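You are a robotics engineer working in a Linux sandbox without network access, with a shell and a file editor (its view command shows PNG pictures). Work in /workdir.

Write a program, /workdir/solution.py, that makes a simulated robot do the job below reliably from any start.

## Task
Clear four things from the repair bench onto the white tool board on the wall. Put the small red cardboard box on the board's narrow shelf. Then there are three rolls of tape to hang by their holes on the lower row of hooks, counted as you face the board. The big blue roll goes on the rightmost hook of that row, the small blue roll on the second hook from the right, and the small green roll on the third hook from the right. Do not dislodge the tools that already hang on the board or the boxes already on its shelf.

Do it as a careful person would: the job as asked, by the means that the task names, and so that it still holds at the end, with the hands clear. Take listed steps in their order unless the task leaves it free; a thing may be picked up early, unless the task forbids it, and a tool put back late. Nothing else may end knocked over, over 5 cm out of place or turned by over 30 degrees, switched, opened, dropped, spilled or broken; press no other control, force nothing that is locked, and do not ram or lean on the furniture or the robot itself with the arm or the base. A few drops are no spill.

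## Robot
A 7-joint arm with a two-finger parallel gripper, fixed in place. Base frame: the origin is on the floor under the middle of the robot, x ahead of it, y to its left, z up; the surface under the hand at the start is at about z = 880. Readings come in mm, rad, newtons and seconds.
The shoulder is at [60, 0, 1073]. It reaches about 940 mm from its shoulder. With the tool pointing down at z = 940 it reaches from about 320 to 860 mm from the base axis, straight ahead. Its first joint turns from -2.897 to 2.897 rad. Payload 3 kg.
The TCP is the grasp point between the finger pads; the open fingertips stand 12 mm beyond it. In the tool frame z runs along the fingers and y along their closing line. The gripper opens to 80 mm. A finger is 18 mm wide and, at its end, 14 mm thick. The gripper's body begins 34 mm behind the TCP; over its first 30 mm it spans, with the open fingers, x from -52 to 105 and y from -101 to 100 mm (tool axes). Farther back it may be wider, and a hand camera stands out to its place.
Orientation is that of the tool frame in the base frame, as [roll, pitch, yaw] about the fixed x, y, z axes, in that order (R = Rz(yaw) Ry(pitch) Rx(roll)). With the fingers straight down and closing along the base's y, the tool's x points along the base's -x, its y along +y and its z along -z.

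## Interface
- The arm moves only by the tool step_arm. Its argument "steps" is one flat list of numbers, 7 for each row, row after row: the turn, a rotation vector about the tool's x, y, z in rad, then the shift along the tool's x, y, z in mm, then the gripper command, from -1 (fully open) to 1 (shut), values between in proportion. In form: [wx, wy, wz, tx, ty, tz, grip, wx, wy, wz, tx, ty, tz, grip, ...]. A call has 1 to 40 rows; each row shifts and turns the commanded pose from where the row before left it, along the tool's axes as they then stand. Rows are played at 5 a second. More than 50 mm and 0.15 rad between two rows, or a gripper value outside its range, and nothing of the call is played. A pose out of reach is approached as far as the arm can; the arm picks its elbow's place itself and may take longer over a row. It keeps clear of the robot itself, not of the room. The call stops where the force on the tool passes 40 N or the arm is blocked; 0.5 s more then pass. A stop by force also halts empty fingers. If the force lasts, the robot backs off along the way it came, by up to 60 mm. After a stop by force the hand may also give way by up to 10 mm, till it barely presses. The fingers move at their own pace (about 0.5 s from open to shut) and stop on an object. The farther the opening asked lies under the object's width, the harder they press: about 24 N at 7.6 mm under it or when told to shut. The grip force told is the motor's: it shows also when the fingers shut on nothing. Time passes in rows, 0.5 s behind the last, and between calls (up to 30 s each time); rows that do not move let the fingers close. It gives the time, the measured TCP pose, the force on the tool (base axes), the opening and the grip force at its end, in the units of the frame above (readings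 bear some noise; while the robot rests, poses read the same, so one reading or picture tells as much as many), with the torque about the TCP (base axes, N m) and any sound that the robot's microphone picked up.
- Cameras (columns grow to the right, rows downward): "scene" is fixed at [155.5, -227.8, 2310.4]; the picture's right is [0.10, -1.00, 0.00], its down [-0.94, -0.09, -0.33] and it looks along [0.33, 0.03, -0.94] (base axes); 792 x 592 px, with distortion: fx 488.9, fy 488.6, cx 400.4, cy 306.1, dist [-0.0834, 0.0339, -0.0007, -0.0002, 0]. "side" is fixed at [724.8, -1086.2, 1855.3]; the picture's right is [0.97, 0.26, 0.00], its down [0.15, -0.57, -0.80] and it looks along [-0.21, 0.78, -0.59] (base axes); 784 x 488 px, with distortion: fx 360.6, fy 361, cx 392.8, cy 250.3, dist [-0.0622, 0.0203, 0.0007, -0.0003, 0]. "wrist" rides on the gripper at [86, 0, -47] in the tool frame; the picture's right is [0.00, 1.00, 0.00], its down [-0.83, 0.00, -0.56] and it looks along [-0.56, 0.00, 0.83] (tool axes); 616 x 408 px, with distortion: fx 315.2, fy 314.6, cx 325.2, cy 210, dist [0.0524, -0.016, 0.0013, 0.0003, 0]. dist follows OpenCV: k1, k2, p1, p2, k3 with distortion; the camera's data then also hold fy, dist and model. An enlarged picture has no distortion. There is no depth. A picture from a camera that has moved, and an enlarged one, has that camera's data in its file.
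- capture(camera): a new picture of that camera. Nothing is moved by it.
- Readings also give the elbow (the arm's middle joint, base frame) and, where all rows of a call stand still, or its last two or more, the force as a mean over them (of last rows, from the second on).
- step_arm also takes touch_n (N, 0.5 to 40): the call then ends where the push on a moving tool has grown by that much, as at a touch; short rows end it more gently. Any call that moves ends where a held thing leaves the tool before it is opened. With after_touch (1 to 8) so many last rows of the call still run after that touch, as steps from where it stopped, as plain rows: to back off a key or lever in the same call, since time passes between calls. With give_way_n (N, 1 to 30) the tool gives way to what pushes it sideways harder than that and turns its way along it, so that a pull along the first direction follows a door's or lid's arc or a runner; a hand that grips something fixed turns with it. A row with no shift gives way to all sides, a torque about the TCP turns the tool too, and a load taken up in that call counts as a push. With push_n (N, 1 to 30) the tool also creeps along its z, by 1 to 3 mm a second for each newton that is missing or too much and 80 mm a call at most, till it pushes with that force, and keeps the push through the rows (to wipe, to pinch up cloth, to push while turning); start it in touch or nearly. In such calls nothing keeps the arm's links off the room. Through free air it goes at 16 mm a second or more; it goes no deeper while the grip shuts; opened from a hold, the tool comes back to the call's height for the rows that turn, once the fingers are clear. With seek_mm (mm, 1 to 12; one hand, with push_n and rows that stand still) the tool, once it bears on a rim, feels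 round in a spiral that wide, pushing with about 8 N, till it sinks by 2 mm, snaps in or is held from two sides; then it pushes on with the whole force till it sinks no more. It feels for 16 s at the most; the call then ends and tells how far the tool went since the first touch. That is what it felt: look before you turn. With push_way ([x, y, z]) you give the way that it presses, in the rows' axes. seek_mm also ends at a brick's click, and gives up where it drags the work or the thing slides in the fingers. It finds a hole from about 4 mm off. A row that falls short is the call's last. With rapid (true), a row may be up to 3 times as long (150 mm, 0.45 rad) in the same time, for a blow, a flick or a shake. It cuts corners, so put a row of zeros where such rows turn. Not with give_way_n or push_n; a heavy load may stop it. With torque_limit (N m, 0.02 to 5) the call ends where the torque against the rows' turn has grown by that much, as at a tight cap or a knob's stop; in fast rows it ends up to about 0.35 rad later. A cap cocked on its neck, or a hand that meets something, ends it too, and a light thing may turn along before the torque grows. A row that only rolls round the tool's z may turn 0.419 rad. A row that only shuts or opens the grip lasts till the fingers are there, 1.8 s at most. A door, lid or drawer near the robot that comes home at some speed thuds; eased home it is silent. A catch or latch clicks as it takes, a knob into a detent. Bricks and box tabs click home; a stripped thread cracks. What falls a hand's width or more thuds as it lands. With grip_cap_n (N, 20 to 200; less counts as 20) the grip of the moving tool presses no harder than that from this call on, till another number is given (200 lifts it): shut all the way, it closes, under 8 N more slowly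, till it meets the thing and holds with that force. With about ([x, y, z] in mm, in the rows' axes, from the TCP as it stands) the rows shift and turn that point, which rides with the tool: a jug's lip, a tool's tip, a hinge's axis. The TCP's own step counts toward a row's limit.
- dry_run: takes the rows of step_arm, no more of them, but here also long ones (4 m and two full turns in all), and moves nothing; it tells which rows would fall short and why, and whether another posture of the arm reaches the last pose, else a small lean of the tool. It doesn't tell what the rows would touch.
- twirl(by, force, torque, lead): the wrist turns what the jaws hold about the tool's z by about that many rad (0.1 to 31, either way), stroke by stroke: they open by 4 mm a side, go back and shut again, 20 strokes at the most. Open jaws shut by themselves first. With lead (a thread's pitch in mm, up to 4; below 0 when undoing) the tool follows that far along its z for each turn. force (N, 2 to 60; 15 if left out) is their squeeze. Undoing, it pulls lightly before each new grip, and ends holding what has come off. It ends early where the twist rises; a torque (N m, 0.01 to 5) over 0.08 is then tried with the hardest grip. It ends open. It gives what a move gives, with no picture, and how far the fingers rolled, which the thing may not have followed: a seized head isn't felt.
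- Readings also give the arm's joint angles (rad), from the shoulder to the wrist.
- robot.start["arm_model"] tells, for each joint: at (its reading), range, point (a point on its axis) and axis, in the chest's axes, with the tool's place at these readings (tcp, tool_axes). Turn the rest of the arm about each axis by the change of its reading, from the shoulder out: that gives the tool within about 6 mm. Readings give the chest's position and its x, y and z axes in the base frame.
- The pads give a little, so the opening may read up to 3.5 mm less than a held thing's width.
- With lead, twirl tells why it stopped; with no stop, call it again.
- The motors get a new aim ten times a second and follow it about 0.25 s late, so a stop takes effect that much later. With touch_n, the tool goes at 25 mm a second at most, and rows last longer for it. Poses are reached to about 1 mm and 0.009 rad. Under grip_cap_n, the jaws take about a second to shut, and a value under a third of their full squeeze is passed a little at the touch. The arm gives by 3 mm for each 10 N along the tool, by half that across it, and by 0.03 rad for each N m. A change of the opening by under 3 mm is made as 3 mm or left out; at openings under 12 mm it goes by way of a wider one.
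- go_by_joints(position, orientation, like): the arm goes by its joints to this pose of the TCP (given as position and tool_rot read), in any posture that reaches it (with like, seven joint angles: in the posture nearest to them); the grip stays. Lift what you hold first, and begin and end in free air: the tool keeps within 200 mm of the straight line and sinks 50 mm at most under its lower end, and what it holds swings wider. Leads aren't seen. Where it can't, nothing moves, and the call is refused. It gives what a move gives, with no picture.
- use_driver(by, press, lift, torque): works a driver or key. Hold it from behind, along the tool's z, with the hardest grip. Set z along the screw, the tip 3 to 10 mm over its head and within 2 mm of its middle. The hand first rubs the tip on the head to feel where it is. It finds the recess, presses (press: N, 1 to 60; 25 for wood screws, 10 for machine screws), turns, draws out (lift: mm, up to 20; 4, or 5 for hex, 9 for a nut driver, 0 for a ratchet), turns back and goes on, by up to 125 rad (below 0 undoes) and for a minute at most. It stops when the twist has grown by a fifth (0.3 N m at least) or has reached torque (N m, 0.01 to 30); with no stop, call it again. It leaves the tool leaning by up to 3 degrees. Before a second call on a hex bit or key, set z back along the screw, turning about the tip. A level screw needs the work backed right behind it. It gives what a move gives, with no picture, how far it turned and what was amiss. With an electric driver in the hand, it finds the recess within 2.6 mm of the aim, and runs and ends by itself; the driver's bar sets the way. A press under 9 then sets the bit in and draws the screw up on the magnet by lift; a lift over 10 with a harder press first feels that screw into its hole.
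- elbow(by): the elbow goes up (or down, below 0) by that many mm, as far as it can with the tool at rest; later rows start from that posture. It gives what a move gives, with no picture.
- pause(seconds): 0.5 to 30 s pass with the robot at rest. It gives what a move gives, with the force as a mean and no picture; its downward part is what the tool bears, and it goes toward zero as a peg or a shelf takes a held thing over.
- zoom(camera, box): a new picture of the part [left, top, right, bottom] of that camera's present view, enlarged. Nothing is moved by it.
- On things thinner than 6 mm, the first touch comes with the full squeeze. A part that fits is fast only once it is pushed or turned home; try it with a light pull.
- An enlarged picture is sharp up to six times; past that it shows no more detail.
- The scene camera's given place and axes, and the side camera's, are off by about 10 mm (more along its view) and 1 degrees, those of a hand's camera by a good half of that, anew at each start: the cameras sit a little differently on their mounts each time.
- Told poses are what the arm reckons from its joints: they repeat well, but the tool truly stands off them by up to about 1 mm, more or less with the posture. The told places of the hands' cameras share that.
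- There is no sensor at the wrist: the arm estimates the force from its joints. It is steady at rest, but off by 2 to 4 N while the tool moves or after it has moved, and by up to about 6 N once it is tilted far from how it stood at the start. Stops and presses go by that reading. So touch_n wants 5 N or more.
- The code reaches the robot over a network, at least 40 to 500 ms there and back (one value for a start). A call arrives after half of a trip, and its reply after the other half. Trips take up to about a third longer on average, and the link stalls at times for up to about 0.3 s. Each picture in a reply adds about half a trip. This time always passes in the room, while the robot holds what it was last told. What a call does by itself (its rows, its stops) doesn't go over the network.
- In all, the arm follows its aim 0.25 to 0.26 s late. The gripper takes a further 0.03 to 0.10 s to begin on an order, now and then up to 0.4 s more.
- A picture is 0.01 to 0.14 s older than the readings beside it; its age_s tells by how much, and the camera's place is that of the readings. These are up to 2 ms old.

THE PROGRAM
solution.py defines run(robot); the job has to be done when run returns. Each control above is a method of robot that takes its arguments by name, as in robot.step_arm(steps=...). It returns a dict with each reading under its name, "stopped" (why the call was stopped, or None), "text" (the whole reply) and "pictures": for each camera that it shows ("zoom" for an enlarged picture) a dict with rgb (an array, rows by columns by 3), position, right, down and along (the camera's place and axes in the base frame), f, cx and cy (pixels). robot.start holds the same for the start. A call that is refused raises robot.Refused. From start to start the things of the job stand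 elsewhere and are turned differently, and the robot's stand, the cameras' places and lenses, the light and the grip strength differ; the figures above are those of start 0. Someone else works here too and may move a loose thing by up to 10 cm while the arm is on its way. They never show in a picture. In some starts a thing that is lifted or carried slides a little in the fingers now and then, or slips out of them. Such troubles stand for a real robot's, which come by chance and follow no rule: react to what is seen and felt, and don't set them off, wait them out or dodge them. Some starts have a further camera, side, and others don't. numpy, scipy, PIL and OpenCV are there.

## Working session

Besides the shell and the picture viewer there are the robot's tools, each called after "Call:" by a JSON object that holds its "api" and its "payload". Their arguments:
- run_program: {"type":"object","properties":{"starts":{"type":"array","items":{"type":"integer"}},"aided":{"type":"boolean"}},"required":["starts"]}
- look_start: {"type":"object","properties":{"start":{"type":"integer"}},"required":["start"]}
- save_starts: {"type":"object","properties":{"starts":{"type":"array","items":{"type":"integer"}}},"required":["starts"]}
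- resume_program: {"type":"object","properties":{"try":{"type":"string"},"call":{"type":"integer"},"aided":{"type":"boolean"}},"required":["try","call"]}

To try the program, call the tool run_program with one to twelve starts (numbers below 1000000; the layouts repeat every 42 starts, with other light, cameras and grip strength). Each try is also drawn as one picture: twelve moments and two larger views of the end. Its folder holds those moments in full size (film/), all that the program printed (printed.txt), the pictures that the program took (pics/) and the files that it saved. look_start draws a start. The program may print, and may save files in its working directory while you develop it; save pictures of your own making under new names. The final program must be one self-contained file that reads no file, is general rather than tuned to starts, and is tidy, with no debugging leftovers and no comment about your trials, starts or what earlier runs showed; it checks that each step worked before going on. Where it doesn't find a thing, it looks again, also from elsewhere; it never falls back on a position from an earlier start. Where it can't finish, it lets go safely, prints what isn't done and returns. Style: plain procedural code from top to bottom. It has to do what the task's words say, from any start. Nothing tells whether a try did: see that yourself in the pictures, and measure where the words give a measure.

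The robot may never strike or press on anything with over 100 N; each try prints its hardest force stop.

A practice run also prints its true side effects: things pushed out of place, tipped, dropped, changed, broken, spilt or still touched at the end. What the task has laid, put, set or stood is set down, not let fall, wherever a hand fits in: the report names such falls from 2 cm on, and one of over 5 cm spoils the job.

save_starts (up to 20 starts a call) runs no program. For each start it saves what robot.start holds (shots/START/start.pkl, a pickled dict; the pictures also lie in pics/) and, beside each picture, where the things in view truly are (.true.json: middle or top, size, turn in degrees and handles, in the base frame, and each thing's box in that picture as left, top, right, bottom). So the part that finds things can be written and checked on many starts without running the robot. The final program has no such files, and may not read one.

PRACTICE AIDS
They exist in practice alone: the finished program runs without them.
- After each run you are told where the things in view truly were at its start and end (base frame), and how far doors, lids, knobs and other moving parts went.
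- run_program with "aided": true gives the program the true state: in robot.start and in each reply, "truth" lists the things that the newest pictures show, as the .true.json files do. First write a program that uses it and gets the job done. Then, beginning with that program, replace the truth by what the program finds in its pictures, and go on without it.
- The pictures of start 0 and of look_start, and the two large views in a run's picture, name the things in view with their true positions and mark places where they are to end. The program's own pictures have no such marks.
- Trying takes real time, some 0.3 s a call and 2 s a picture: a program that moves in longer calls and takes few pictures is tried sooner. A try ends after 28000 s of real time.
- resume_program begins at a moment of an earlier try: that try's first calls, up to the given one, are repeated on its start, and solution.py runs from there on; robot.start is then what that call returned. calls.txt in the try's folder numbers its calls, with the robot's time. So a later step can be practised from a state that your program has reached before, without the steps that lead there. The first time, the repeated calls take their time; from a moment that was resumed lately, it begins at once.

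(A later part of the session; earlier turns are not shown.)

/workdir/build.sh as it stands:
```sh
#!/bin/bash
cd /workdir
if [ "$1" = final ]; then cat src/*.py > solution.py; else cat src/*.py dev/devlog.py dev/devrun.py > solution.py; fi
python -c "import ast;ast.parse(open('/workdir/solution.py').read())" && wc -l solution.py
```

```bash
cd /workdir; cat src/20_board.py src/21_cal.py src/22_hooks.py src/23_survey.py src/30_bench.py
```

```text
# ---------------------------------------------------------------- the tool board

def dark_spots(view):
    """The pixel places of small dark spots."""
    grey = cv2.GaussianBlur(np.log(view.rgb.mean(2, dtype=np.float32) + 8), (0, 0), 1.2)
    depth = cv2.morphologyEx(grey, cv2.MORPH_BLACKHAT, np.ones((11, 11)))
    peaks = (depth == cv2.dilate(depth, np.ones((7, 7)))) & (depth > 0.1)
    spots, offsets = [], np.arange(-4, 5)
    for v, u in np.argwhere(peaks[5:-5, 5:-5]) + 5:
        patch = depth[v - 4:v + 5, u - 4:u + 5]
        if max(patch[[0, -1]].max(), patch[:, [0, -1]].max()) < 0.6 * depth[v, u]:
            weight = np.maximum(patch - 0.25 * depth[v, u], 0)
            spots.append([u, v] + np.array([weight.sum(0) @ offsets, weight.sum(1) @ offsets]) / weight.sum())
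    return np.array(spots).reshape(-1, 2)


def hole_lattice(view):
    """The largest regular lattice among the dark spots, as (indices, pixels)."""
    spots, best = dark_spots(view), (np.zeros((0, 2)), np.zeros((0, 2)))
    if len(spots) < 40:
        return best
    tree = cKDTree(spots)
    for seed in spots[::len(spots) // 30]:
        near = spots[tree.query(seed, 5)[1][1:]] - seed
        H = np.vstack([np.column_stack([*near[near.argmax(0)], seed]), Z])
        if abs(np.linalg.det(H)) <= 0.8 * np.prod(np.linalg.norm(H[:2, :2], axis=0)):
            continue
        for spread in (1, 2, 3, 5, 8, 12, 18, 30, 45):
            place = cv2.perspectiveTransform(spots[None], np.linalg.pinv(H))[0]
            index = np.round(place)
            fits = (np.abs(place - index).max(1) < (0.25 if spread < 3 else 0.15)) & (np.abs(index).max(1) <= spread)
            H = cv2.findHomography(index[fits], spots[fits])[0] if fits.sum() >= 7 else None
            if H is None:
                break
        else:
            along, across = np.linalg.solve(view.K, H).T[:2]
            square = abs(unit(along) @ unit(across)) < 0.1 and 0.8 < (along @ along) / (across @ across) < 1.25
            fits &= cKDTree(index[fits]).query_ball_point(index, 1.5, return_length=True) >= 4
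            if square and fits.sum() > len(best[0]):
                best = index[fits], spots[fits]
    return best


def see_holes(view):
    """Stores the pegboard's holes in the view, in pixels and in space. Tells whether there is a board."""
    index, view.holes = hole_lattice(view)
    if len(index) < 60:
        return False
    flat = np.c_[index * PITCH, np.zeros(len(index))]
    _, spin, shift = cv2.solvePnP(flat, view.holes, view.K, None)
    view.places = (flat @ turn(spin).T + shift.ravel()) @ view.axes.T + view.eye
    normal = view.axes @ turn(spin)[:, 2]
    view.inward = normal * np.sign(normal @ view.axes[:, 2])
    return abs(normal[2]) < 0.2


def board_axes(inward):
    """Columns: into the wall, to the left as one faces it, and up."""
    return frame(UP, inward)


def find_board(s):
    """Looks round for the pegboard and gives the first view that shows it."""
    for height, angle in product((350, 150), np.radians([0, 45, -45, 90, -90])):
        eye = s.arm.shoulder + 330 * level(angle) + height * UP
        view = look_from(s, eye, eye + level(angle), [UP])
        if view and see_holes(view):
            return view
    raise Failed("the tool board was not found")


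def calibrate(s, views):
    """Fits the hand camera's mount and the board's pose to the holes seen in several views."""
    if len(views) < 5:
        raise Failed("too few views show the tool board")
    axes, origin = board_axes(views[0].inward), views[0].places[len(views[0].places) // 2]
    indices = []
    for view in views:
        place = (view.places - origin) @ axes[:, 1:] / PITCH
        middle = place[np.linalg.norm(place - place.mean(0), axis=1).argmin()]
        indices.append(np.round(place - middle) + np.round(middle))

    def holes(x, index):
        return origin + x[7:] + index * PITCH @ (turn(UP * x[6]) @ axes)[:, 1:].T

    def misfit(x):
        return np.concatenate([(project(correct(view, x[:6]), holes(x, index)) - view.holes).ravel()
                               for view, index in zip(views, indices)])

    fit = least_squares(misfit, np.zeros(10), loss="cauchy", f_scale=0.7, x_scale="jac")
    if np.median(np.abs(misfit(fit.x))) > 0.8:
        raise Failed("the views of the tool board do not agree")
    s.mount_error = fit.x[:6]
    seen = holes(fit.x, np.vstack(indices))
    axes = turn(UP * fit.x[6]) @ axes
    low, high = np.percentile(seen @ axes, [0.5, 99.5], axis=0, method="nearest")
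    between = seen[::7] + PITCH / 2 * (axes[:, 1] + UP)
    white = np.nanmedian([sample(view, in_clear(view, view.rgb), between[None])[0] for view in views], axis=(0, 1))
    s.board = SimpleNamespace(axes=axes, inward=axes[:, 0], left=axes[:, 1], face=low[0], low=low, high=high,
                              white=white)


def thin_things(board, view):
    """How much each pixel stands out from the plain board around it; the board's holes don't count."""
    grey = view.rgb.mean(2, dtype=np.float32)
    plain = cv2.medianBlur(grey.astype(np.uint8), 21).astype(np.float32)
    contrast = np.abs(np.log((cv2.GaussianBlur(grey, (0, 0), 0.7) + 8) / (plain + 8)))
    eye, rays = view.eye @ board.axes, pixel_rays(view, pixel_grid(view)) @ board.axes
    met = eye + rays * ((board.face - eye[0]) / rays[..., :1])
    from_hole = ((met - board.low)[..., 1:] + PITCH / 2) % PITCH - PITCH / 2
    solid = (np.linalg.norm(from_hole, axis=2) > 6.5).astype(np.float32)
    filled = cv2.GaussianBlur(contrast * solid, (0, 0), 2.5) / (cv2.GaussianBlur(solid, (0, 0), 2.5) + 1e-3)
    return in_clear(view, np.minimum(np.where(solid > 0, contrast, np.minimum(filled, contrast)), 0.25))


def on_board(board, out, left, height):
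    """The place that stands so far out from the board's face, so far to the left and so high."""
    return board.axes @ [board.face - out, left, height]


def slab(board, view, image, outs, lefts, heights):
    """The image's values on a grid of places before the board."""
    return np.array([sample(view, image, grid([board.face - out], lefts, heights)[0] @ board.axes.T) for out in outs])


def agreed(values):
    """Of values from several views, the level that nearly all of them reach; 0 where too few see it."""
    values = np.sort(values, axis=0)
    return np.where(np.isnan(values[3]), 0, values[:3].mean(0))


def find_shelf(board, views):
    """The shelf's depth, the height of its underside and its longest free stretch."""
    outs, heights = np.arange(50.0, 150), np.arange(board.low[2], board.high[2])
    quarter = (board.high[1] - board.low[1]) / 4
    lefts = np.linspace(board.low[1] + quarter, board.high[1] - quarter, 41)
    rises = []
    for view in views:
        rise = np.gradient(slab(board, view, in_clear(view, np.log(view.rgb.mean(2) + 8)), outs, lefts, heights), axis=2)
        rises.append(np.where(np.isnan(rise).mean(1) > 0.5, np.nan, np.median(np.nan_to_num(rise), axis=1)))
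    edge = agreed(rises)
    i, k = np.unravel_index(edge.argmax(), edge.shape)
    if edge[i, k] < 0.02:
        raise Failed("the board's shelf was not found")
    depth, underside = outs[i], heights[k]

    # The shelf is where no line of sight to a hole passes through its level.
    through = []
    for view in views:
        met = onto_level(view, view.holes, underside + 5) @ board.axes
        through += list(met[np.abs(board.face - met[:, 0] - depth / 2) < depth / 2 - 8, 1])
    through = np.sort(through)
    gap = np.diff(through).argmax()
    lefts = np.arange(through[gap] + 8, through[gap + 1] - 8, 2)
    colourful = [np.ptp(np.log(view.rgb / board.white + 0.05), axis=2) for view in views]
    taken = agreed([slab(board, view, in_clear(view, image), np.arange(15, depth - 10, 4), lefts, underside + np.arange(26, 40, 3))
                    for view, image in zip(views, colourful)]).max((0, 2)) > 0.35
    stretches, count = ndimage.label(~taken)
    if count == 0:
        raise Failed("the shelf has no free place")
    free = lefts[stretches == np.bincount(stretches)[1:].argmax() + 1]
    return SimpleNamespace(depth=depth, underside=underside, free=(free[0], free[-1]))


def find_hooks(board, views, above):
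    """The hooks of the lowest row, from the right. They are told by their upturned tips."""
    images = [thin_things(board, view) for view in views]

    def wire(outs, lefts, heights):
        return agreed([slab(board, view, image, outs, lefts, heights) for view, image in zip(views, images)])

    axes = np.arange(60.0, 120, 2), np.arange(board.low[1], board.high[1], 2), np.arange(above, board.high[2], 2)
    upright = ndimage.uniform_filter1d(wire(*axes), 6, axis=2)
    upright -= ndimage.uniform_filter(upright, 11)
    peaks = (upright == ndimage.maximum_filter(upright, (11, 9, 11))) & (upright > 0.08)
    peaks[:4] = False
    prongs = []
    for peak in np.argwhere(peaks):
        near = [axis[k] + np.arange(-reach, reach + 1) for axis, k, reach in zip(axes, peak, (14, 7, 22))]
        fine = wire(*near)
        parts = ndimage.label(fine > 0.55 * fine[13:16, 6:9, 20:25].max())[0]
        points = grid(*near)[(parts == parts[14, 7, 22]) & (parts > 0)]
        if len(points) and np.ptp(points[:, 2]) < 35:
            top = points[:, 2].max()
            out = points[points[:, 2] > top - 6, 0].mean()
            prongs.append([out, points[:, 1].mean(), top])
    prongs = np.array(sorted(prongs, key=lambda prong: prong[1])).reshape(-1, 3)
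    for height in np.sort(prongs[:, 2]):
        row = prongs[np.abs(prongs[:, 2] - height - 6) < 7]
        groups = np.split(row, np.flatnonzero(np.diff(row[:, 1]) > 40) + 1)
        if len(groups) >= 3:
            break
    else:
        raise Failed("the lower row of hooks was not found")
    hooks, top = [], np.percentile(row[:, 2], 70)
    heights = top - np.arange(8, 36, 0.5)
    for group in groups:
        out, sides = group[:, 0].max(), group[[0, -1], 1]
        shaft = wire(np.arange(out - 45, out - 15, 2), sides, heights).mean((0, 1))
        hooks.append(SimpleNamespace(out=out, left=sides.mean(), top=top, span=np.ptp(sides),
                                     shaft=heights[ndimage.uniform_filter1d(shaft, 9).argmax()]))
    return hooks


def survey_board(s):
    """Finds the board, calibrates the hand camera on it, and measures its shelf and its hooks."""
    view = find_board(s)
    axes = board_axes(view.inward)
    shoulder = s.arm.shoulder @ axes
    face, _, height = np.median(view.places @ axes, axis=0)
    s.board = SimpleNamespace(face=face, inward=axes[:, 0])
    front = look_from(s, axes @ [face - 520, shoulder[1], height], axes @ [face, shoulder[1], height], [UP])
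    if not (front and see_holes(front)):
        front = view
    _, right_end, bottom = (front.places @ axes).min(0)
    height = (bottom + front.places[:, 2].max()) / 2
    for from_end, nearer in ((310, 0), (380, 40), (240, -40)):
        views, middle = [front], right_end + from_end
        for out, aside, above, down in ((420, 210, -170, UP), (420, 0, -170, UP), (420, -210, -170, UP),
                                        (460, -210, 70, UP), (450, 0, 100, UP), (460, 210, 70, UP),
                                        (440, 120, -60, axes[:, 1])):
            eye = np.array([face - out + nearer, (middle + shoulder[1]) / 2 + aside, height + above - nearer])
            target = axes @ [face, middle + 0.15 * aside, height - 30]
            for back in range(0, 125, 25):
                view = look_from(s, axes @ (eye + back * unit(shoulder - eye)), target, [down])
                if view:
                    if see_holes(view):
                        views.append(view)
                    break
        try:
            calibrate(s, views)
            s.shelf = find_shelf(s.board, views)
            s.hooks = find_hooks(s.board, views, s.shelf.underside + 90)
            return
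        except Failed as trouble:
            failure = trouble
    raise failure


# ---------------------------------------------------------------- the bench

def log_colour(s, view, blur):
    """The logarithms of red, green and blue, taking the board as white."""
    return np.log(cv2.GaussianBlur(view.rgb.astype(np.float32), (0, 0), blur) / s.board.white + 0.04)


def square(middle, half, step):
    """A level grid of places round a middle."""
    span = np.arange(-half, half + 1, step)
    return middle + grid(span, span, [0])[:, :, 0]


def look_down(s, angle, radius=450):
    """A wide view of the bench, so many degrees to the left of the way to the wall."""
    way = turn(UP * np.radians(angle)) @ s.board.inward
    eye = radius * way + (s.arm.shoulder[2] + 350) * UP
    return look_from(s, eye, eye + way - 4.7 * UP, [np.cross(UP, way), np.cross(way, UP), way])


def look_round(s, place):
    """Views of a place on the bench from five sides."""
    way = unit(place * [1, 1, 0])
    middle = way * np.clip(place @ way, 420, 680) + (s.bench + 380) * UP
    middle -= max(0, middle @ s.board.inward - (s.board.face - WALL_GAP - 100)) * s.board.inward
    downs = [turn(UP * angle) @ way for angle in np.radians(np.arange(0, 360, 45))]
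    views = [look_from(s, middle + 140 * turn(UP * angle) @ way, place + 40 * UP, downs)
             for angle in np.radians([180, 108, 36, -36, -108])]
    return [view for view in views if view]


def bench_height(s, views, places, heights):
    """The height at which the fine grain seen in the views agrees best."""
    grains = [in_clear(view, np.tanh(40 * (log_colour(s, view, 1.2) - log_colour(s, view, 4)).mean(2)))
              for view in views]
    scores = []
    for z in heights:
        seen = [sample(view, grain, places + z * UP) for view, grain in zip(views, grains)]
        products = np.array([a * b for a, b in combinations(seen, 2)])
        scores.append(np.nansum(products) / (np.isfinite(products).sum() + 500))
    return heights[np.argmax(scores)]


def bench_edge(s, views):
    """How far toward the wall the bench's front edge lies: the sharpest long line at the bench's height."""
    ins = np.arange(100.0, s.board.face - 350)
    places = grid(ins, np.arange(-600, 601, 8), [s.bench])[:, :, 0] @ s.board.axes.T
    steps = []
    for view in views:
        change = np.gradient(sample(view, in_clear(view, log_colour(s, view, 0.8)), places), axis=0)
        step = np.linalg.norm(np.ma.median(np.ma.masked_invalid(change), axis=1).filled(0), axis=1)
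        usable = (np.isfinite(change[..., 0]).sum(1) > 30) & (ins < view.eye @ s.board.inward)
        steps.append(np.where(usable, step, np.nan))
    return ins[np.nan_to_num(np.sort(steps, axis=0)[:2].mean(0)).argmax()]


def survey_bench(s, things):
    """Measures the bench's height and front edge, and notes where the things lie."""
    views = [view for view in (look_down(s, angle) for angle in (30, 0, -30, -60)) if view]
    if len(views) < 2:
        raise Failed("the bench could not be looked at")
    s.bench = bench_height(s, views, square(0, 800, 8), s.arm.shoulder[2] + np.arange(-450, 50, 2))
    s.edge = bench_edge(s, views)
    for thing, view in product(things, views):
        spot(s, view, thing)


def clutter(s, views, middle):
    """Points on top of all that stands on the bench round a place: what no view sees bare bench through."""
    places = square(np.r_[middle[:2], s.bench], 200, 4)
    on_bench = places @ s.board.inward > s.edge + 4
    levels = np.arange(8, 140, 4)
    solid = np.tile(on_bench, (len(levels), 1, 1))
    witnesses = np.zeros(solid.shape, int)
    for view in views:
        colour = log_colour(s, view, 0.8)
        wood = np.ma.median(np.ma.masked_invalid(sample(view, in_clear(view, colour), places)[on_bench]), axis=0)
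        red, green, blue = np.moveaxis(colour - wood.filled(0), 2, 0)
        gloss = blue - green
        bare = (np.abs(red - green + 0.45 * gloss) < 0.07) & (np.abs(gloss) < 0.3) & (green > -0.3)
        bare = ndimage.binary_opening(bare, iterations=3)
        bare |= onto_level(view, pixel_grid(view), s.bench) @ s.board.inward < s.edge + 4
        seen = np.array([sample(view, in_clear(view, bare), places + z * UP) for z in levels])
        solid &= ~(seen > 0.5)
        witnesses += np.isfinite(seen)
    solid = ndimage.binary_opening(solid & (witnesses >= 2), np.ones((2, 2, 2)))
    tops = (solid * levels[:, None, None]).max(0)
    return (places + tops[..., None] * UP)[tops > 0]
```

```bash
cd /workdir; cat src/40_things.py src/50_pick.py
```

```text
# ---------------------------------------------------------------- the things

def new_thing(name, colour, hook=None, core_range=None):
    """A roll's size is (outer radius, radius of its card core, width); the box's is its three sides.
    The rise is the height over the bench of what the thing lies on."""
    return SimpleNamespace(name=name, colour=colour, hook=hook, roll=hook is not None, core_range=core_range,
                           centre=None, axes=np.eye(3), size=None, rise=0, done=False)


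def altered(thing, **changes):
    return SimpleNamespace(**{**vars(thing), **changes})


def colour_mask(s, view, colour):
    red, green, blue = np.moveaxis(log_colour(s, view, 0.6), 2, 0)
    if colour == "red":
        return (red - green > 0.52) & (red + blue - 2 * green > 0.3)
    if colour == "green":
        return (green - red > -0.08) & (green - blue > 0.1) & (2 * green - red - blue > 0.3)
    return (blue - red > 0.17) & (blue - green > 0.08) & (view.rgb[..., 0] < 200)


def circle(radius, z):
    angles = np.linspace(0, 2 * np.pi, 48, endpoint=False)
    return np.column_stack([radius * np.cos(angles), radius * np.sin(angles), np.full(48, z)])


def corners(thing, grow=0):
    """Points whose convex hull is the thing, or the thing grown by a margin."""
    if thing.roll:
        local = np.vstack([circle(thing.size[0] + grow, side * (thing.size[2] / 2 + grow)) for side in (1, -1)])
    else:
        local = np.array(list(product((1, -1), repeat=3))) * (thing.size / 2 + grow)
    return thing.centre + local @ thing.axes.T


def rolls_seen(s, view, thing):
    """Rings of the roll's colour and size that lie flat."""
    mask, base = colour_mask(s, view, thing.colour), s.bench + thing.rise
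    contours, links = cv2.findContours(mask.astype(np.uint8), cv2.RETR_CCOMP, cv2.CHAIN_APPROX_NONE)
    for k, contour in enumerate(contours):
        if links[0, k, 3] < 0 or len(contour) < 20:
            continue
        hole = onto_level(view, contour[:, 0], base + 20)[:, :2].astype(np.float32)
        (x, y), core = cv2.minEnclosingCircle(hole)
        if not thing.core_range[0] < core < thing.core_range[1] or cv2.contourArea(hole) < 0.7 * np.pi * core ** 2:
            continue
        radii = np.arange(core + 3, 2.2 * core)
        rings = np.array([circle(radius, base + 20) for radius in radii]) + [x, y, 0]
        beyond = sample(view, mask.astype(np.float32), rings, outside=0).mean(1) < 0.5
        if beyond.any() and not beyond[0]:
            yield altered(thing, centre=np.array([x, y, base + 10]), axes=np.eye(3),
                          size=np.array([radii[beyond.argmax()], core, 20]))


def boxes_seen(s, view, thing):
    """Patches of the box's colour and of a small box's size."""
    mask, base = colour_mask(s, view, thing.colour), s.bench + thing.rise
    redness = log_colour(s, view, 0.6) @ [1, -1, 0]
    bridge = int(16 * view.K[0, 0] / (view.eye[2] - base)) | 1
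    patches, count = ndimage.label(cv2.dilate(ndimage.binary_opening(mask).astype(np.uint8), np.ones((bridge, bridge))))
    for k in range(1, count + 1):
        patch = mask & (patches == k)
        if patch.sum() < 150 or np.percentile(redness[patch], 70) < 0.65 or (view.hidden & (patches == k)).any():
            continue
        points = onto_level(view, np.argwhere(patch)[:, ::-1], base + 25)[:, :2].astype(np.float32)
        (x, y), sides, angle = cv2.minAreaRect(points)
        if 40 < max(sides) < 150 and 22 < min(sides) < 85:
            yield altered(thing, centre=np.array([x, y, base + 20]), size=np.array([max(sides), min(sides), 40]),
                          axes=turn(UP * np.radians(angle + 90 * (sides[1] > sides[0]))))


def sightings(s, view, thing):
    """What could be the thing in this view, within reach on the bench; the nearest to its last place first."""
    found = [seen for seen in (rolls_seen if thing.roll else boxes_seen)(s, view, thing)
             if s.edge - 20 < seen.centre @ s.board.inward < s.board.face and np.hypot(*seen.centre[:2]) < 950]
    last = np.zeros(3) if thing.centre is None else thing.centre
    return sorted(found, key=lambda seen: np.linalg.norm(seen.centre - last))


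def spot(s, view, thing):
    """Notes where the thing lies if the view shows it, and tells whether it does."""
    found = sightings(s, view, thing)
    if found:
        thing.centre = found[0].centre
    return bool(found)


def rims(view, thing):
    """Point sets whose hulls should show as rims: the whole thing, and a roll's core or a box's unlabelled faces."""
    eye, whole = (view.eye - thing.centre) @ thing.axes, corners(thing)
    if thing.roll:
        return whole, thing.centre + circle(thing.size[1], np.sign(eye[2]) * thing.size[2] / 2) @ thing.axes.T
    local = (whole - thing.centre) @ thing.axes
    return whole, whole[(local[:, 2] > 0) | (np.sign(local[:, 0]) * eye[0] > thing.size[0] / 2)]


def outside_by(view, points, pixels):
    """By how many pixels each pixel lies outside the points' convex hull, and the outward direction there."""
    shown = project(view, points)
    hull = shown[cv2.convexHull(shown.astype(np.float32), returnPoints=False)[:, 0]]
    normals = (np.roll(hull, -1, axis=0) - hull) @ [[0, -1], [1, 0]]
    normals /= np.linalg.norm(normals, axis=1, keepdims=True) + 1e-9
    gaps = pixels @ normals.T - np.sum(hull * normals, axis=1)
    return gaps.max(1), normals[gaps.argmax(1)]


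def colour_edges(s, view, thing, margin):
    """The pixels where the thing's colour ends, within a margin of its outer rim and of its core; mm per pixel."""
    mask = ndimage.binary_opening(colour_mask(s, view, thing.colour)) & silhouette(view, corners(thing, margin))
    patches = ndimage.label(mask)[0]
    mask &= np.isin(patches, patches[silhouette(view, corners(thing, -4))])
    if not thing.roll and mask.any():
        mask = cv2.fillConvexPoly(mask.astype(np.uint8), cv2.convexHull(np.argwhere(mask)[:, ::-1]), 1) > 0
    rim = mask & ~ndimage.binary_erosion(mask) & ~view.hidden
    inward = np.dstack(np.gradient(cv2.GaussianBlur(mask.astype(np.float32), (0, 0), 1.5))[::-1])[rim]
    inward /= np.linalg.norm(inward, axis=1, keepdims=True) + 1e-6
    pixels = np.argwhere(rim)[:, ::-1] - 0.5 * inward
    scale = (thing.centre - view.eye) @ view.axes[:, 2] / view.K[0, 0]
    gaps = []
    for points, sign in zip(rims(view, thing), (-1, 1)):
        gap, normal = outside_by(view, points, pixels)
        gaps.append(np.where(sign * np.sum(normal * inward, axis=1) > 0.5, np.abs(gap) * scale, np.inf))
    at_core = (gaps[1] < gaps[0]) & thing.roll
    return pixels[~at_core & (gaps[0] < margin)], pixels[at_core & (gaps[1] < margin)], scale


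def rim_misfit(thing, views, edges):
    """How far, in mm, the seen rims are from the thing's. A box's red may end anywhere on its labelled sides."""
    misfits = []
    for view, (outer, core, scale) in zip(views, edges):
        whole, part = rims(view, thing)
        gap = outside_by(view, whole, outer)[0]
        if thing.roll:
            misfits += [scale * gap, scale * outside_by(view, part, core)[0]]
        else:
            misfits.append(scale * (np.maximum(gap, 0) + np.minimum(outside_by(view, part, outer)[0], 0)))
    return np.concatenate(misfits)


def fit(s, views, shape, spread, margin):
    """The x, about 0 give or take spread, at which shape(x) fits the views; and the length of rim that fits."""
    x = np.zeros(len(spread))
    for reach in margin * np.array([1, 0.5, 0.25]):
        edges = [colour_edges(s, view, shape(x * spread), reach) for view in views]
        x = least_squares(lambda x: np.r_[rim_misfit(shape(x * spread), views, edges), x], x,
                          loss="cauchy", f_scale=reach / 7, max_nfev=30).x
    fitting = np.sum(np.abs(rim_misfit(shape(x * spread), views, edges)) < margin / 14)
    return x * spread, fitting * edges[0][2] / len(views)


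def fit_lying(s, views, thing, lift=0, resize=0):
    """The place where the thing lies, and the length of rim that fits. Its rise and size may change by so much."""
    def shape(x):
        rise, size = thing.rise + x[3], thing.size + x[4:]
        return altered(thing, rise=rise, size=size, axes=turn(UP * x[2]) @ thing.axes,
                       centre=np.r_[thing.centre[:2] + x[:2], s.bench + rise + size[2] / 2])

    x, rim = fit(s, views, shape, np.array([10, 10, 0.2, lift, resize, resize, resize]), 20)
    return shape(x), rim


def one_from_each(s, views, thing, rise):
    return [seen for view in views for seen in sightings(s, view, altered(thing, rise=rise))[:1]]


def scatter(found):
    return max(np.linalg.norm(seen.centre - found[-1].centre) for seen in found) if len(found) >= 3 else np.inf


def inspect(s, thing):
    """Measures the thing and what stands round it. Looks over the whole bench where it is not at its last place."""
    for angle in (None, None, -30, -60, 0, 30, 60, -90, 90):
        if angle is not None:
            view = look_down(s, angle)
            if not (view and spot(s, view, thing)):
                continue
        if thing.centre is None:
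            continue
        views = look_round(s, np.r_[thing.centre[:2], s.bench])
        found = one_from_each(s, views, thing, 0)
        if scatter(found) > 25 and thing.size is not None:    # it may have slipped and fallen onto something
            raised = min((one_from_each(s, views, thing, rise) for rise in range(20, 130, 10)), key=scatter)
            found = raised if scatter(raised) < 20 else found
        thing.centre = found[-1].centre if found else None
        if scatter(found) > 25:
            continue
        s.bench = bench_height(s, views, square(thing.centre * [1, 1, 0], 150, 3), s.bench + np.arange(-8, 8, 0.5))
        slimmest = min(found, key=lambda seen: seen.size[1])
        if slimmest.rise:
            fitted, rim = fit_lying(s, views, altered(slimmest, size=thing.size), lift=15)
        else:
            fitted, rim = fit_lying(s, views, slimmest, resize=10)
        if rim > 120:
            vars(thing).update(vars(fitted))
            tops = clutter(s, views, thing.centre)
            local = (tops - thing.centre) @ thing.axes
            own = (np.hypot(*local.T[:2]) < thing.size[0] + 5 if thing.roll
                   else (np.abs(local[:, :2]) < thing.size[:2] / 2 + 8).all(1))
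            return tops[~own]
    raise Failed("it was not found on the bench")


def shifted(held, x):
    """The held thing, shifted by x[:3], turned by x[3:6] and grown by x[6:]."""
    return altered(held, centre=turn(x[3:6]) @ held.centre + x[:3], axes=turn(x[3:6]) @ held.axes,
                   size=held.size + x[6:])


def fit_in_hand(s, view, held, spread):
    def shape(x):
        moved = shifted(held, x)
        return altered(moved, centre=s.p + s.R @ moved.centre, axes=s.R @ moved.axes)

    return fit(s, [view], shape, np.array(spread), 10)


def note_hold(s, held):
    """Notes how the thing looks in the fingers while it still rests on the bench, to tell later slides by."""
    x, s.held_rim = fit_in_hand(s, look(s), held, [1] * 3 + [0.02] * 3 + [1] * 3)
    s.held, s.held_look = held, shifted(held, x)


def check_hold(s):
    if abs(s.width - s.held.grip_width) > 5:
        raise Failed("it slipped out of the fingers")


def in_hand(s):
    """The held thing, in the tool's frame, as a new picture shows it: it may have slid in the fingers."""
    check_hold(s)
    x, rim = fit_in_hand(s, look(s), s.held_look, [2, 0, 2, 0, 0.05, 0, 0, 0, 0])
    slide = shifted(s.held, x).centre - s.held.centre
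    plain = np.linalg.norm(np.cross(slide, unit(s.held.centre - s.mount_place))) > 2.5 or abs(x[4]) > 0.1
    if plain and rim > 0.5 * s.held_rim and np.linalg.norm(slide) < 25:
        s.held, s.held_look = shifted(s.held, x), shifted(s.held_look, x)
    return s.held


# ---------------------------------------------------------------- picking up and setting down

def new_plan(cost, poses, swivel=0, **details):
    return SimpleNamespace(cost=cost, poses=poses, swivel=swivel, **details)


def best_plan(s, plans, usable=lambda plan: True):
    """The plan whose poses the arm runs through at the least cost, or None. Plans like failed ones cost more."""
    s.plan, lowest = None, np.inf
    for plan in sorted(plans, key=lambda plan: plan.cost):
        if plan.cost >= lowest:
            break
        if max(stretch(s.arm, p, R) for p, R in plan.poses) > REACH or not usable(plan):
            continue
        for q in postures(s.arm, *plan.poses[0], plan.swivel):
            way = follow(s.arm, q, plan.poses)
            if way is None or np.ptp(way, axis=0).max() > 1.8 or wall_gap(s, q) < WALL_GAP - 35:
                continue
            cost = plan.cost + 10 * strain(s.arm, way).max() + 2 * np.sum(np.ptp(way, axis=0) ** 2)
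            cost += 30 * mast_cost(s.arm, q)
            cost += sum(30 * np.exp(-3 * np.sum((q - failed.start) ** 2)) for failed in s.failed_plans)
            if cost < lowest:
                s.plan, lowest = altered(plan, start=q), cost
    return s.plan


def crowding(tops, p, R, opening):
    """How much the fingers, the gripper's body and the camera would crowd the things that stand around."""
    x, y, z = ((tops - p) @ R).T
    cost = 0
    for back, front, side, end, margin, weight in ((-10, 10, opening / 2 + 16, 12, 10, 20),
                                                   (-52, 35, 101, -34, 30, 1), (0, 105, 35, -34, 30, 1)):
        gap = np.linalg.norm(np.maximum(0, [back - x, x - front, np.abs(y) - side, z - end]), axis=0)
        cost += weight * np.sum(np.maximum(0, 1 - gap / margin) ** 2)
    return cost


def grasp(thing, tops, p, R, width, opening, cost):
    """A plan to take the thing with the tool at this pose; its 'held' is the thing in the tool's frame."""
    held = altered(thing, centre=(thing.centre - p) @ R, axes=R.T @ thing.axes, grip_width=width, opening=opening)
    cost += crowding(tops, p, R, opening)
    return new_plan(cost, [(p - 45 * R[:, 2] + 200 * UP, R), (p, R)], held=held)


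def from_above(x, pitch):
    return frame(-UP, x) @ turn(Y * np.radians(pitch))


def box_grasps(box, tops):
    """Across the box's width, with the fingertips halfway down or, above low neighbours, less deep."""
    width = box.size[1]
    for side, pitch, shift, raised in product((1, -1), (0, 12, -12), (0, 12, -12), (0, 8)):
        p = box.centre + shift * box.axes[:, 0] + (12 + raised) * UP
        yield grasp(box, tops, p, from_above(side * box.axes[:, 0], pitch), width, min(width + 22, 80),
                    2 * abs(pitch) + abs(shift) + 20 * raised)


def roll_grasps(roll, tops):
    """Across a roll that fits between the fingers, else by its wall. A shallow hold reaches farther."""
    outer, core, width = roll.size
    wall = outer - core + 3
    for angle, pitch in product(np.radians(np.arange(0, 360, 15)), (0, 12, -12, 22, -22)):
        R = from_above(level(angle), pitch)
        top = roll.centre + (width / 2 + 12) * UP
        if outer < 35:
            for overlap, cost in ((width - 3, 0), (width - 6, 25), (width / 2, 70)):
                yield grasp(roll, tops, top - overlap * UP, R, 2 * outer, 80, cost + 2 * abs(pitch))
        else:
            for side in (1, -1):
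                p = top - (width - 4) * UP + side * (outer - wall / 2) * R[:, 1]
                yield grasp(roll, tops, p, R, wall, wall + 26, 2 * abs(pitch))


def confirm_place(s, thing):
    view = look(s)
    seen, rim = fit_lying(s, [view], thing)
    moved = np.linalg.norm(np.cross(seen.centre - thing.centre, unit(thing.centre - view.eye)))
    turned = 0 if thing.roll else np.linalg.norm(turn_of(seen.axes @ thing.axes.T))
    if rim < 50 or moved > 5 or turned > 0.12:
        raise Failed("it is no longer where it was")


def pick_up(s, thing, plan):
    if plan is None or not travel(s, plan.start):
        raise Failed("it lies out of reach")
    p, R = plan.poses[1]
    jaws(s, plan.held.opening)
    for height in (70, 0):
        advance(s, p - 45 * R[:, 2] + height * UP, R, step=20)
        confirm_place(s, thing)
    ease(s, p, R, 3)
    jaws(s, 0)
    if abs(s.width - plan.held.grip_width) > 5:
        jaws(s, plan.held.opening)
        raise Failed("the fingers did not close on it")
    note_hold(s, altered(plan.held, centre=plan.held.centre + (p - s.p) @ R * [1, 0, 1], grip_width=s.width))
    s.way_back = []
    if thing.centre @ s.board.inward < s.edge + 25:    # it is not carried over the bench's edge
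        line(s, p + 35 * UP, R)
        check_hold(s)
        p = p + 55 * s.board.inward
    line(s, p + 230 * UP, R)
    check_hold(s)


def tool_pose(held, centre, axes):
    """The tool's pose that brings the held thing to this pose."""
    R = axes @ held.axes.T
    return centre - R @ held.centre, R


def carry(s, goal):
    arrived = travel(s, goal)
    check_hold(s)
    if not arrived:
        raise Failed("the arm could not carry it there")


def let_go(s, opening):
    check_hold(s)
    jaws(s, opening)
    s.held, s.way_back = None, []


def set_down(s, centre, axes, slack=9):
    """Puts the held thing on the bench, which it has to touch within slack, and takes the hand away."""
    carry(s, easiest(s, [tool_pose(s.held, centre + 220 * UP, axes)]))
    advance(s, *tool_pose(in_hand(s), centre + 25 * UP, axes))
    ease(s, *tool_pose(in_hand(s), centre - 3 * UP, axes), slack)
    let_go(s, s.held.opening)
    line(s, s.p - 45 * s.R[:, 2], step=15)
    line(s, s.p + 200 * UP)
```

```bash
cd /workdir; cat src/60_place.py src/70_run.py; cat dev/devlog.py dev/devrun.py
```

```text
# ---------------------------------------------------------------- onto the shelf

def shelf_place(s, box):
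    """How far to the left the box goes: in the free stretch, and away from the hooks above it."""
    low, high = s.shelf.free
    lefts = np.arange(low + box.size[0] / 2 + 10, high - box.size[0] / 2 - 10)
    if len(lefts) == 0:
        raise Failed("the shelf has no room for it")
    room = np.min([np.abs(lefts - hook.left) for hook in s.hooks], axis=0)
    return lefts[np.argmax(np.minimum(room, 70) - 0.1 * np.abs(lefts - (low + high) / 2))]


def clear_of_lip(held):
    """The held box, taken to reach far enough beyond the fingertips for these to stay above the shelf's lip."""
    upward = held.axes[:, 2]
    beyond = held.size[2] / 2 - held.centre @ upward - 12
    return altered(held, centre=held.centre - max(0, 27 - beyond) * upward)


def shelvings(s, held):
    """Plans to bring the box, leaning back, over the shelf's lip and down on one edge behind it."""
    shelf, left = s.shelf, shelf_place(s, held)
    for lean, side in product((40, 43, 46), (1, -1)):
        across, _, upward = (s.board.axes @ turn(-Y * np.radians(lean))).T
        from_edge = (held.grip_width + 1) / 2 * across + held.size[2] / 2 * upward
        path = [on_board(s.board, out, left, shelf.underside + above) + from_edge
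                for out, above in ((WALL_GAP + 10, 45), (shelf.depth + 30, 45), (shelf.depth - 8, 36),
                                   (shelf.depth - 22, 23), (shelf.depth - 22, 4))]
        axes = frame(upward, side * s.board.left)
        poses = [tool_pose(clear_of_lip(held), path[k], axes) for k in (0, 3)]
        if stretch(s.arm, *poses[1]) < REACH - 8:
            yield new_plan(10 * lean, poses, path=path, axes=axes, tipping=(lean / 2 - 12) * across)


def shelve(s, box):
    """The hand can't stand upright over the shelf, so the box is set on one edge and then tipped flat."""
    tops = inspect(s, box)
    pick_up(s, box, best_plan(s, box_grasps(box, tops), lambda plan: any(shelvings(s, plan.held))))
    plan = best_plan(s, shelvings(s, s.held))
    if plan is None:
        raise Failed("the shelf is out of reach")
    far, before, over, low, down = plan.path
    carry(s, plan.start)
    advance(s, *tool_pose(clear_of_lip(in_hand(s)), before, plan.axes))
    advance(s, *tool_pose(clear_of_lip(in_hand(s)), over, plan.axes), step=10)
    ease(s, *tool_pose(clear_of_lip(in_hand(s)), low, plan.axes), 4, touch=12)
    ease(s, *tool_pose(clear_of_lip(s.held), down, plan.axes), 10)
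    width = s.width
    let_go(s, width + 11)
    line(s, s.p + plan.tipping, step=4)
    jaws(s, width + 23)
    jaws(s, 80)
    line(s, s.p + 20 * plan.axes[:, 2], step=10)
    line(s, s.p + far - before - 50 * s.board.inward)


# ---------------------------------------------------------------- onto a hook

def sag(roll, hook):
    """How far the middle of a hanging roll is below the top of the hook's shaft."""
    return np.sqrt(max((roll.size[1] - 3) ** 2 - (hook.span / 2) ** 2, 0))


def threadings(s, held, hook, spare):
    """Plans to thread the upright roll over the hook's tip and lower it, with so much reach to spare."""
    high = min(hook.top + 13 - sag(held, hook), (hook.top + hook.shaft - 3) / 2)
    rest, half = hook.shaft + 4 - sag(held, hook), held.size[2] / 2
    aside = np.sign(hook.left - s.arm.shoulder @ s.board.left)
    for past in (15, 10, 6):
        path = [on_board(s.board, out, hook.left, height)
                for out, height in ((WALL_GAP + 10, high), (hook.out + half + 25, high),
                                    (hook.out - half - past, high), (hook.out - half - 15, rest))]
        for yaw, pitch, spin in product((0, 8, 16), (0, 8), range(0, 360, 30)):
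            lean = Rotation.from_euler("ZYX", [aside * yaw, -pitch, spin], degrees=True).as_matrix()
            axes = s.board.axes @ lean @ frame(-X, Z)
            poses = [tool_pose(held, path[k], axes) for k in (0, 2, 3)]
            farthest = max(stretch(s.arm, p, R) for p, R in poses)
            finger_by_hook = abs(held.centre[1]) > 20 and poses[0][0][2] > high - 0.3 * abs(held.centre[1])
            if farthest < REACH - spare and not finger_by_hook:
                cost = 0.4 * yaw + 0.6 * pitch - 0.8 * past + 0.5 * max(0, farthest - REACH + 30)
                yield new_plan(cost, poses, path=path, axes=axes)


def thread(s, hook):
    plan = best_plan(s, threadings(s, s.held, hook, 3))
    if plan is None:
        raise Failed("its hook is out of reach")
    far, before, over, rest = plan.path
    carry(s, plan.start)
    advance(s, *tool_pose(in_hand(s), before, plan.axes))
    advance(s, *tool_pose(in_hand(s), before, plan.axes))
    ease(s, *tool_pose(s.held, over, plan.axes), 4, touch=12)
    ease(s, *tool_pose(in_hand(s), rest, plan.axes), 7, touch=10)
    let_go(s, min(s.held.grip_width + 16, 80))
    line(s, s.p - 40 * s.R[:, 2], step=10)
    line(s, s.p + far - before + 20 * s.board.inward)


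def over_tip(s, held, hook, side):
    """The plan that reaches the farthest, with the elbow aside, to have a pinched roll round the hook's tip."""
    tip = on_board(s.board, hook.out + 3, hook.left, hook.top)
    axes = frame(tip - s.arm.shoulder, UP - 0.4 * s.board.inward)
    up, _, ahead = axes.T
    lever = held.centre + [-WRIST_SIDE, 0, WRIST_BACK]
    play_in_hole = held.size[1] - 5.5
    spare = REACH - 0.7 + np.linalg.norm(lever) + play_in_hole - np.linalg.norm(tip - s.arm.shoulder)
    R = axes @ frame(lever, side * Y).T
    p = tip - (play_in_hole - min(spare, 10)) * ahead - R @ held.centre
    poses = [(p - 150 * s.board.inward + 60 * UP, R), (p - 20 * ahead, R), (p, R)]
    return new_plan(0, poses, 1.4 * side, p=p, R=R, up=up, ahead=ahead, spare=spare, side=side)


def pinches(s, roll, hook, tops):
    """Plans to take a roll that juts over the bench's edge by its faces: squarely, or by a corner of the pads."""
    jut = roll.size[0] + s.edge - roll.centre @ s.board.inward
    deep, shallow = ((12 + roll.size[0] - overlap) * Z for overlap in (np.clip(jut - 4, 10, 17), 10))
    by_corner = [-9, 0, 12] + (roll.size[0] - 7) * unit([-WRIST_SIDE - 9, 0, WRIST_BACK + 12])
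    for side, (centre, cost, spare) in product((1, -1), ((deep, 0, 7), (shallow, 100, 7), (by_corner, 200, -6))):
        R = frame(s.board.inward, side * s.board.left)
        plan = grasp(roll, tops[:0], roll.centre + UP - R @ centre, R, roll.size[2], 50, cost)
        plan.held.centre = centre
        if over_tip(s, plan.held, hook, 1).spare > spare:
            yield plan


def free_edge(s, roll):
    """A clear place at the bench's front edge, beside the robot, and what stands round it."""
    for side in (-1, 1):
        places = [s.board.axes @ [s.edge + 11, side * aside, s.bench + roll.size[2] / 2]
                  for aside in (430, 410, 450, 390, 470)]
        tops = clutter(s, look_round(s, places[0]), places[0])
        tops = tops[np.hypot(*(tops - roll.centre).T[:2]) > roll.size[0] + 8]
        for place in places:
            if np.sum(np.hypot(*(tops - place).T[:2]) < roll.size[0] + 15) < 5:
                return place, tops
    raise Failed("the bench's edge has no free place")


def move_to_edge(s, roll, tops):
    place, tops_there = free_edge(s, roll)
    pick_up(s, roll, best_plan(s, roll_grasps(roll, tops)))
    plans = [grasp(altered(roll, centre=place, axes=axes), tops_there, *tool_pose(s.held, place, axes), 0, 80, 0)
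             for axes in (turn(UP * angle) for angle in np.radians(np.arange(0, 360, 30)))]
    plan = best_plan(s, plans)
    if plan is None:
        raise Failed("the bench's edge is out of reach")
    set_down(s, place, plan.poses[1][1] @ s.held.axes)
    roll.centre = place


def slip_over(s, hook):
    """Lowers a pinched roll over the tip of a far hook; let go, it swings down onto the shaft."""
    plan = best_plan(s, [over_tip(s, s.held, hook, side) for side in (1, -1)])
    if plan is None:
        raise Failed("its hook is out of reach")
    carry(s, plan.start)
    for back, above, step in ((60, 25, 30), (0, 25, 10), (0, 14, 4), (0, -12, 3)):
        aim = over_tip(s, in_hand(s), hook, plan.side)
        advance(s, aim.p + above * aim.up - back * aim.ahead, aim.R, step=step)
    lowered = s.p
    if not line(s, lowered - 25 * aim.ahead, step=2, touch_n=7):
        raise Failed("a light pull showed that it was not round the hook")
    line(s, lowered, step=3)
    let_go(s, 28)
    jaws(s, 50)
    line(s, s.p - 60 * aim.ahead, step=15)
    line(s, *plan.poses[0])


def hang(s, roll):
    """Threads the roll on its hook. For a hook too far for that, it is taken anew at the bench's edge."""
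    hook = s.hooks[roll.hook]
    tops = inspect(s, roll)
    plan = best_plan(s, roll_grasps(roll, tops), lambda plan: any(threadings(s, plan.held, hook, 7)))
    if plan:
        pick_up(s, roll, plan)
        thread(s, hook)
        return
    if not any(pinches(s, roll, hook, tops)):
        raise Failed("its hook is out of reach")
    if roll.centre @ s.board.inward > s.edge + 17:
        move_to_edge(s, roll, tops)
        tops = inspect(s, roll)
    if roll.centre @ s.board.inward > s.edge + 17:
        raise Failed("it does not jut over the bench's edge")
    pick_up(s, roll, best_plan(s, pinches(s, roll, hook, tops)))
    slip_over(s, hook)


# ---------------------------------------------------------------- checking

def in_place(s, thing):
    """Whether a new picture shows the box on the shelf, or the roll hanging on its hook."""
    if thing.size is None:
        return False
    if thing.roll:
        hook = s.hooks[thing.hook]
        target = on_board(s.board, hook.out / 2, hook.left, hook.shaft + 3 - sag(thing, hook))
    else:
        target = on_board(s.board, s.shelf.depth / 2, shelf_place(s, thing), s.shelf.underside + 8 + thing.size[2] / 2)
    way = unit(unit((s.arm.shoulder - target) * [1, 1, 0]) - s.board.inward)
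    for distance in (400, 440, 480):
        view = look_from(s, target + distance * way + (30 if thing.roll else 170) * UP, target, [UP])
        if view:
            break
    else:
        return False
    mask = colour_mask(s, view, thing.colour)
    if thing.roll:
        ring = circle((thing.size[0] + thing.size[1]) / 2, 0) @ frame(s.board.inward, UP).T
        rings = np.array([target + ring + shift * s.board.inward for shift in np.arange(-40, 41, 5)])
        return sample(view, mask.astype(np.float32), rings, outside=0).mean(1).max() > 0.7
    box = altered(thing, centre=target, axes=frame(UP, s.board.left))
    return mask[silhouette(view, corners(box, 10))].sum() > 0.3 * silhouette(view, corners(box)).sum()


# ---------------------------------------------------------------- the job

def recover(s, thing):
    """Backs away from the place of a failed step, and puts what is still held back where it lay."""
    if s.plan:
        s.failed_plans.append(s.plan)
    for _ in range(4):
        back_out(s)
        if s.held:
            jaws(s, 0)
        if s.held is None or s.width < 4:
            break
        s.held.grip_width = s.width
        try:
            set_down(s, thing.centre, thing.axes, slack=35)
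        except Failed as trouble:
            print(f"Trouble putting {thing.name} back: {trouble}.")
    if s.held and s.width >= 4:
        touched = line(s, s.p - (s.p[2] - s.bench) * UP, step=5, touch_n=8)
        if not touched or s.p[2] > s.bench + 150:
            raise Failed(f"{thing.name} could not be set down")
        jaws(s, s.held.opening)
    s.held = None
    line(s, s.p + max(0, s.bench + 230 - s.p[2]) * UP)
    jaws(s, 80)


def put_up(s, thing):
    """Brings the thing to its place, anew until a picture shows it there."""
    for _ in range(ATTEMPTS):
        try:
            (hang if thing.roll else shelve)(s, thing)
        except Failed as trouble:
            print(f"Trouble with {thing.name}: {trouble}.")
            recover(s, thing)
        if in_place(s, thing):
            return True
    return False


def run(robot):
    s = begin(robot)
    things = [new_thing("the red box", "red"),
              new_thing("the big blue roll", "blue", hook=0, core_range=(30, 60)),
              new_thing("the small blue roll", "blue", hook=1, core_range=(12, 30)),
              new_thing("the small green roll", "green", hook=2, core_range=(12, 30))]
    try:
        survey_board(s)
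        survey_bench(s, things)
        for thing in things:
            thing.done = put_up(s, thing)
        for thing in things:
            thing.done = in_place(s, thing)
    except (Failed, robot.Refused) as trouble:
        print(f"Stopped: {trouble}.")
    undone = [thing.name for thing in things if not thing.done]
    print(f"Not done: {', '.join(undone)}." if undone else "All four things are on the tool board.")

import pickle, time
LOG = []
import builtins
def print(*a, **k):
    with open('dev.txt', 'a') as f: builtins.print(*a, file=f)
    if a and isinstance(a[0], str) and a[0].split()[0] in ('Trouble', 'Not', 'All', 'Stopped:'): builtins.print(*a)
_look = look
def look(s):
    rob = s.robot; got = []
    def capture(**k): got.append(rob.capture(**k)); return got[0]
    s.robot = SimpleNamespace(capture=capture)
    try: v = _look(s)
    finally: s.robot = rob
    v.truth = got[0].get('truth', []); v.p, v.R, v.q, v.width = s.p, s.R, s.q, s.width; v.tag = getattr(s, 'tag', ''); LOG.append(v); return v
_travel = travel
def travel(s, goal):
    rob = s.robot
    def go(**k):
        q0 = s.q
        try: r = rob.go_by_joints(**k)
        except rob.Refused as e: print('  refused', np.round(k['position']), q0.round(1), np.round(k['like'], 1), str(e)[:30]); raise
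        q = np.array(r['joint angles']); path = np.linspace(q0, q, 12)
        gap = min(wall_gap(s, x) for x in path); low = min((forward(s.arm, x)[0] + HAND @ forward(s.arm, x)[1].T)[:, 2].min() for x in path)
        if gap < 225 or low < 985 or np.abs(q - k['like']).max() > 0.7 or r['stopped']: print('  go', np.round(k['position']), q.round(1), np.round(k['like'], 1), 'gap %.0f low %.0f' % (gap, low), (r['stopped'] or '')[:60])
        return r
    s.robot = SimpleNamespace(go_by_joints=go, step_arm=rob.step_arm, Refused=rob.Refused)
    try: ok = _travel(s, goal)
    finally: s.robot = rob
    if not ok and goal is not None: print('  travel failed', forward(s.arm, goal)[0].round(), s.p.round())
    return ok
_note = note
def note(s, reply):
    s.F = np.round(reply['wrist_force'], 1)
    if reply.get('stopped'): print('      stop:', reply['stopped'][:150], np.round(reply['position']), s.F, 'w', reply['width'])
    return _note(s, reply)



# ---- development wrappers
import time as _time
TRUTH = {}
def true_one(s, th, c):
    ts = [t for t in LOG[-1].truth if ('tape' in t['name'] if th.roll else 'fret wire' in t['name'])]
    return min(ts, key=lambda t: np.linalg.norm(t['centre'] - c)) if ts else None
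_in_hand = in_hand
def in_hand(s):
    before = s.held; lb = s.held_look; h = _in_hand(s); v = LOG[-1]; v.tag = 'hand ' + h.name[4:]; v.held = s.held_look; v.before = lb
    d = h.centre - before.centre; a = np.degrees(turn_of(h.axes @ before.axes.T)); c = s.p + s.R @ h.centre; t = true_one(s, h, c)
    e = (c - t['centre']) @ s.R if t else np.zeros(3)
    if h is not before or np.abs(e).max() > 3: print('   in hand', len(LOG) - 1, d.round(1), a[1].round(1), h.centre.round(1), 'err', e.round(1) if t else '')
    return h
_note_hold = note_hold
def note_hold(s, held):
    _note_hold(s, held); v = LOG[-1]; v.tag = 'hand ref'; v.held = s.held_look; v.before = s.held
_confirm = confirm_place
def confirm_place(s, thing):
    try: _confirm(s, thing)
    finally: LOG[-1].tag = 'confirm'; LOG[-1].thing = altered(thing)
_in_place = in_place
def in_place(s, thing):
    r = _in_place(s, thing); LOG[-1].tag = 'check'; return r
_inspect = inspect
def inspect(s, thing):
    s.tag = 'inspect'; r = _inspect(s, thing); s.tag = ''
    print(thing.name, thing.centre.round(1), thing.size.round(1), 'bench', s.bench, 'tops', len(r)); return r
_pick = pick_up
def pick_up(s, thing, plan):
    if plan: print('   grasp cost %.0f' % plan.cost, plan.held.centre.round(), 'pitch %.0f' % np.degrees(np.arccos(-plan.poses[1][1][2, 2])))
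    _pick(s, thing, plan)
_line = line
def line(s, p, R=None, step=30, **o):
    r = _line(s, p, R, step, **o)
    if r or np.linalg.norm(s.p - p) > 2.5: print('   line off', (s.p - p).round(1), s.q.round(1), s.F, (r or '')[:30])
    return r
_let_go = let_go
def let_go(s, opening):
    c = s.p + s.R @ s.held.centre
    print('   let go at', c.round(1), 'w %.1f' % s.width, 'stretch %.0f' % stretch(s.arm, s.p, s.R), s.q.round(1)); _let_go(s, opening)
_begin = begin
S = []
def begin(robot):
    S.append(_begin(robot)); return S[0]
_sb = survey_bench
def survey_bench(s, things):
    s.tag = 'sweep'; _sb(s, things); s.tag = ''
    print('shelf', s.shelf.depth, round(s.shelf.underside, 1), [round(x) for x in s.shelf.free], 'hooks', [[round(float(x), 1) for x in (h.out, h.left, h.top, h.shaft, h.span)] for h in s.hooks[:3]], 'edge', s.edge)
_run = run
def run(robot):
    t = _time.time()
    try: _run(robot)
    finally:
        print('real %.0f s' % (_time.time() - t))
        pickle.dump(dict(log=LOG, s={k: v for k, v in vars(S[0]).items() if k != 'robot'}, start={k: v for k, v in robot.start.items() if k != 'pictures'}), open('log.pkl', 'wb'))
```

```bash
cd /workdir; ./build.sh; cp -r src dev/src_v4
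```

```text
1415 solution.py
```

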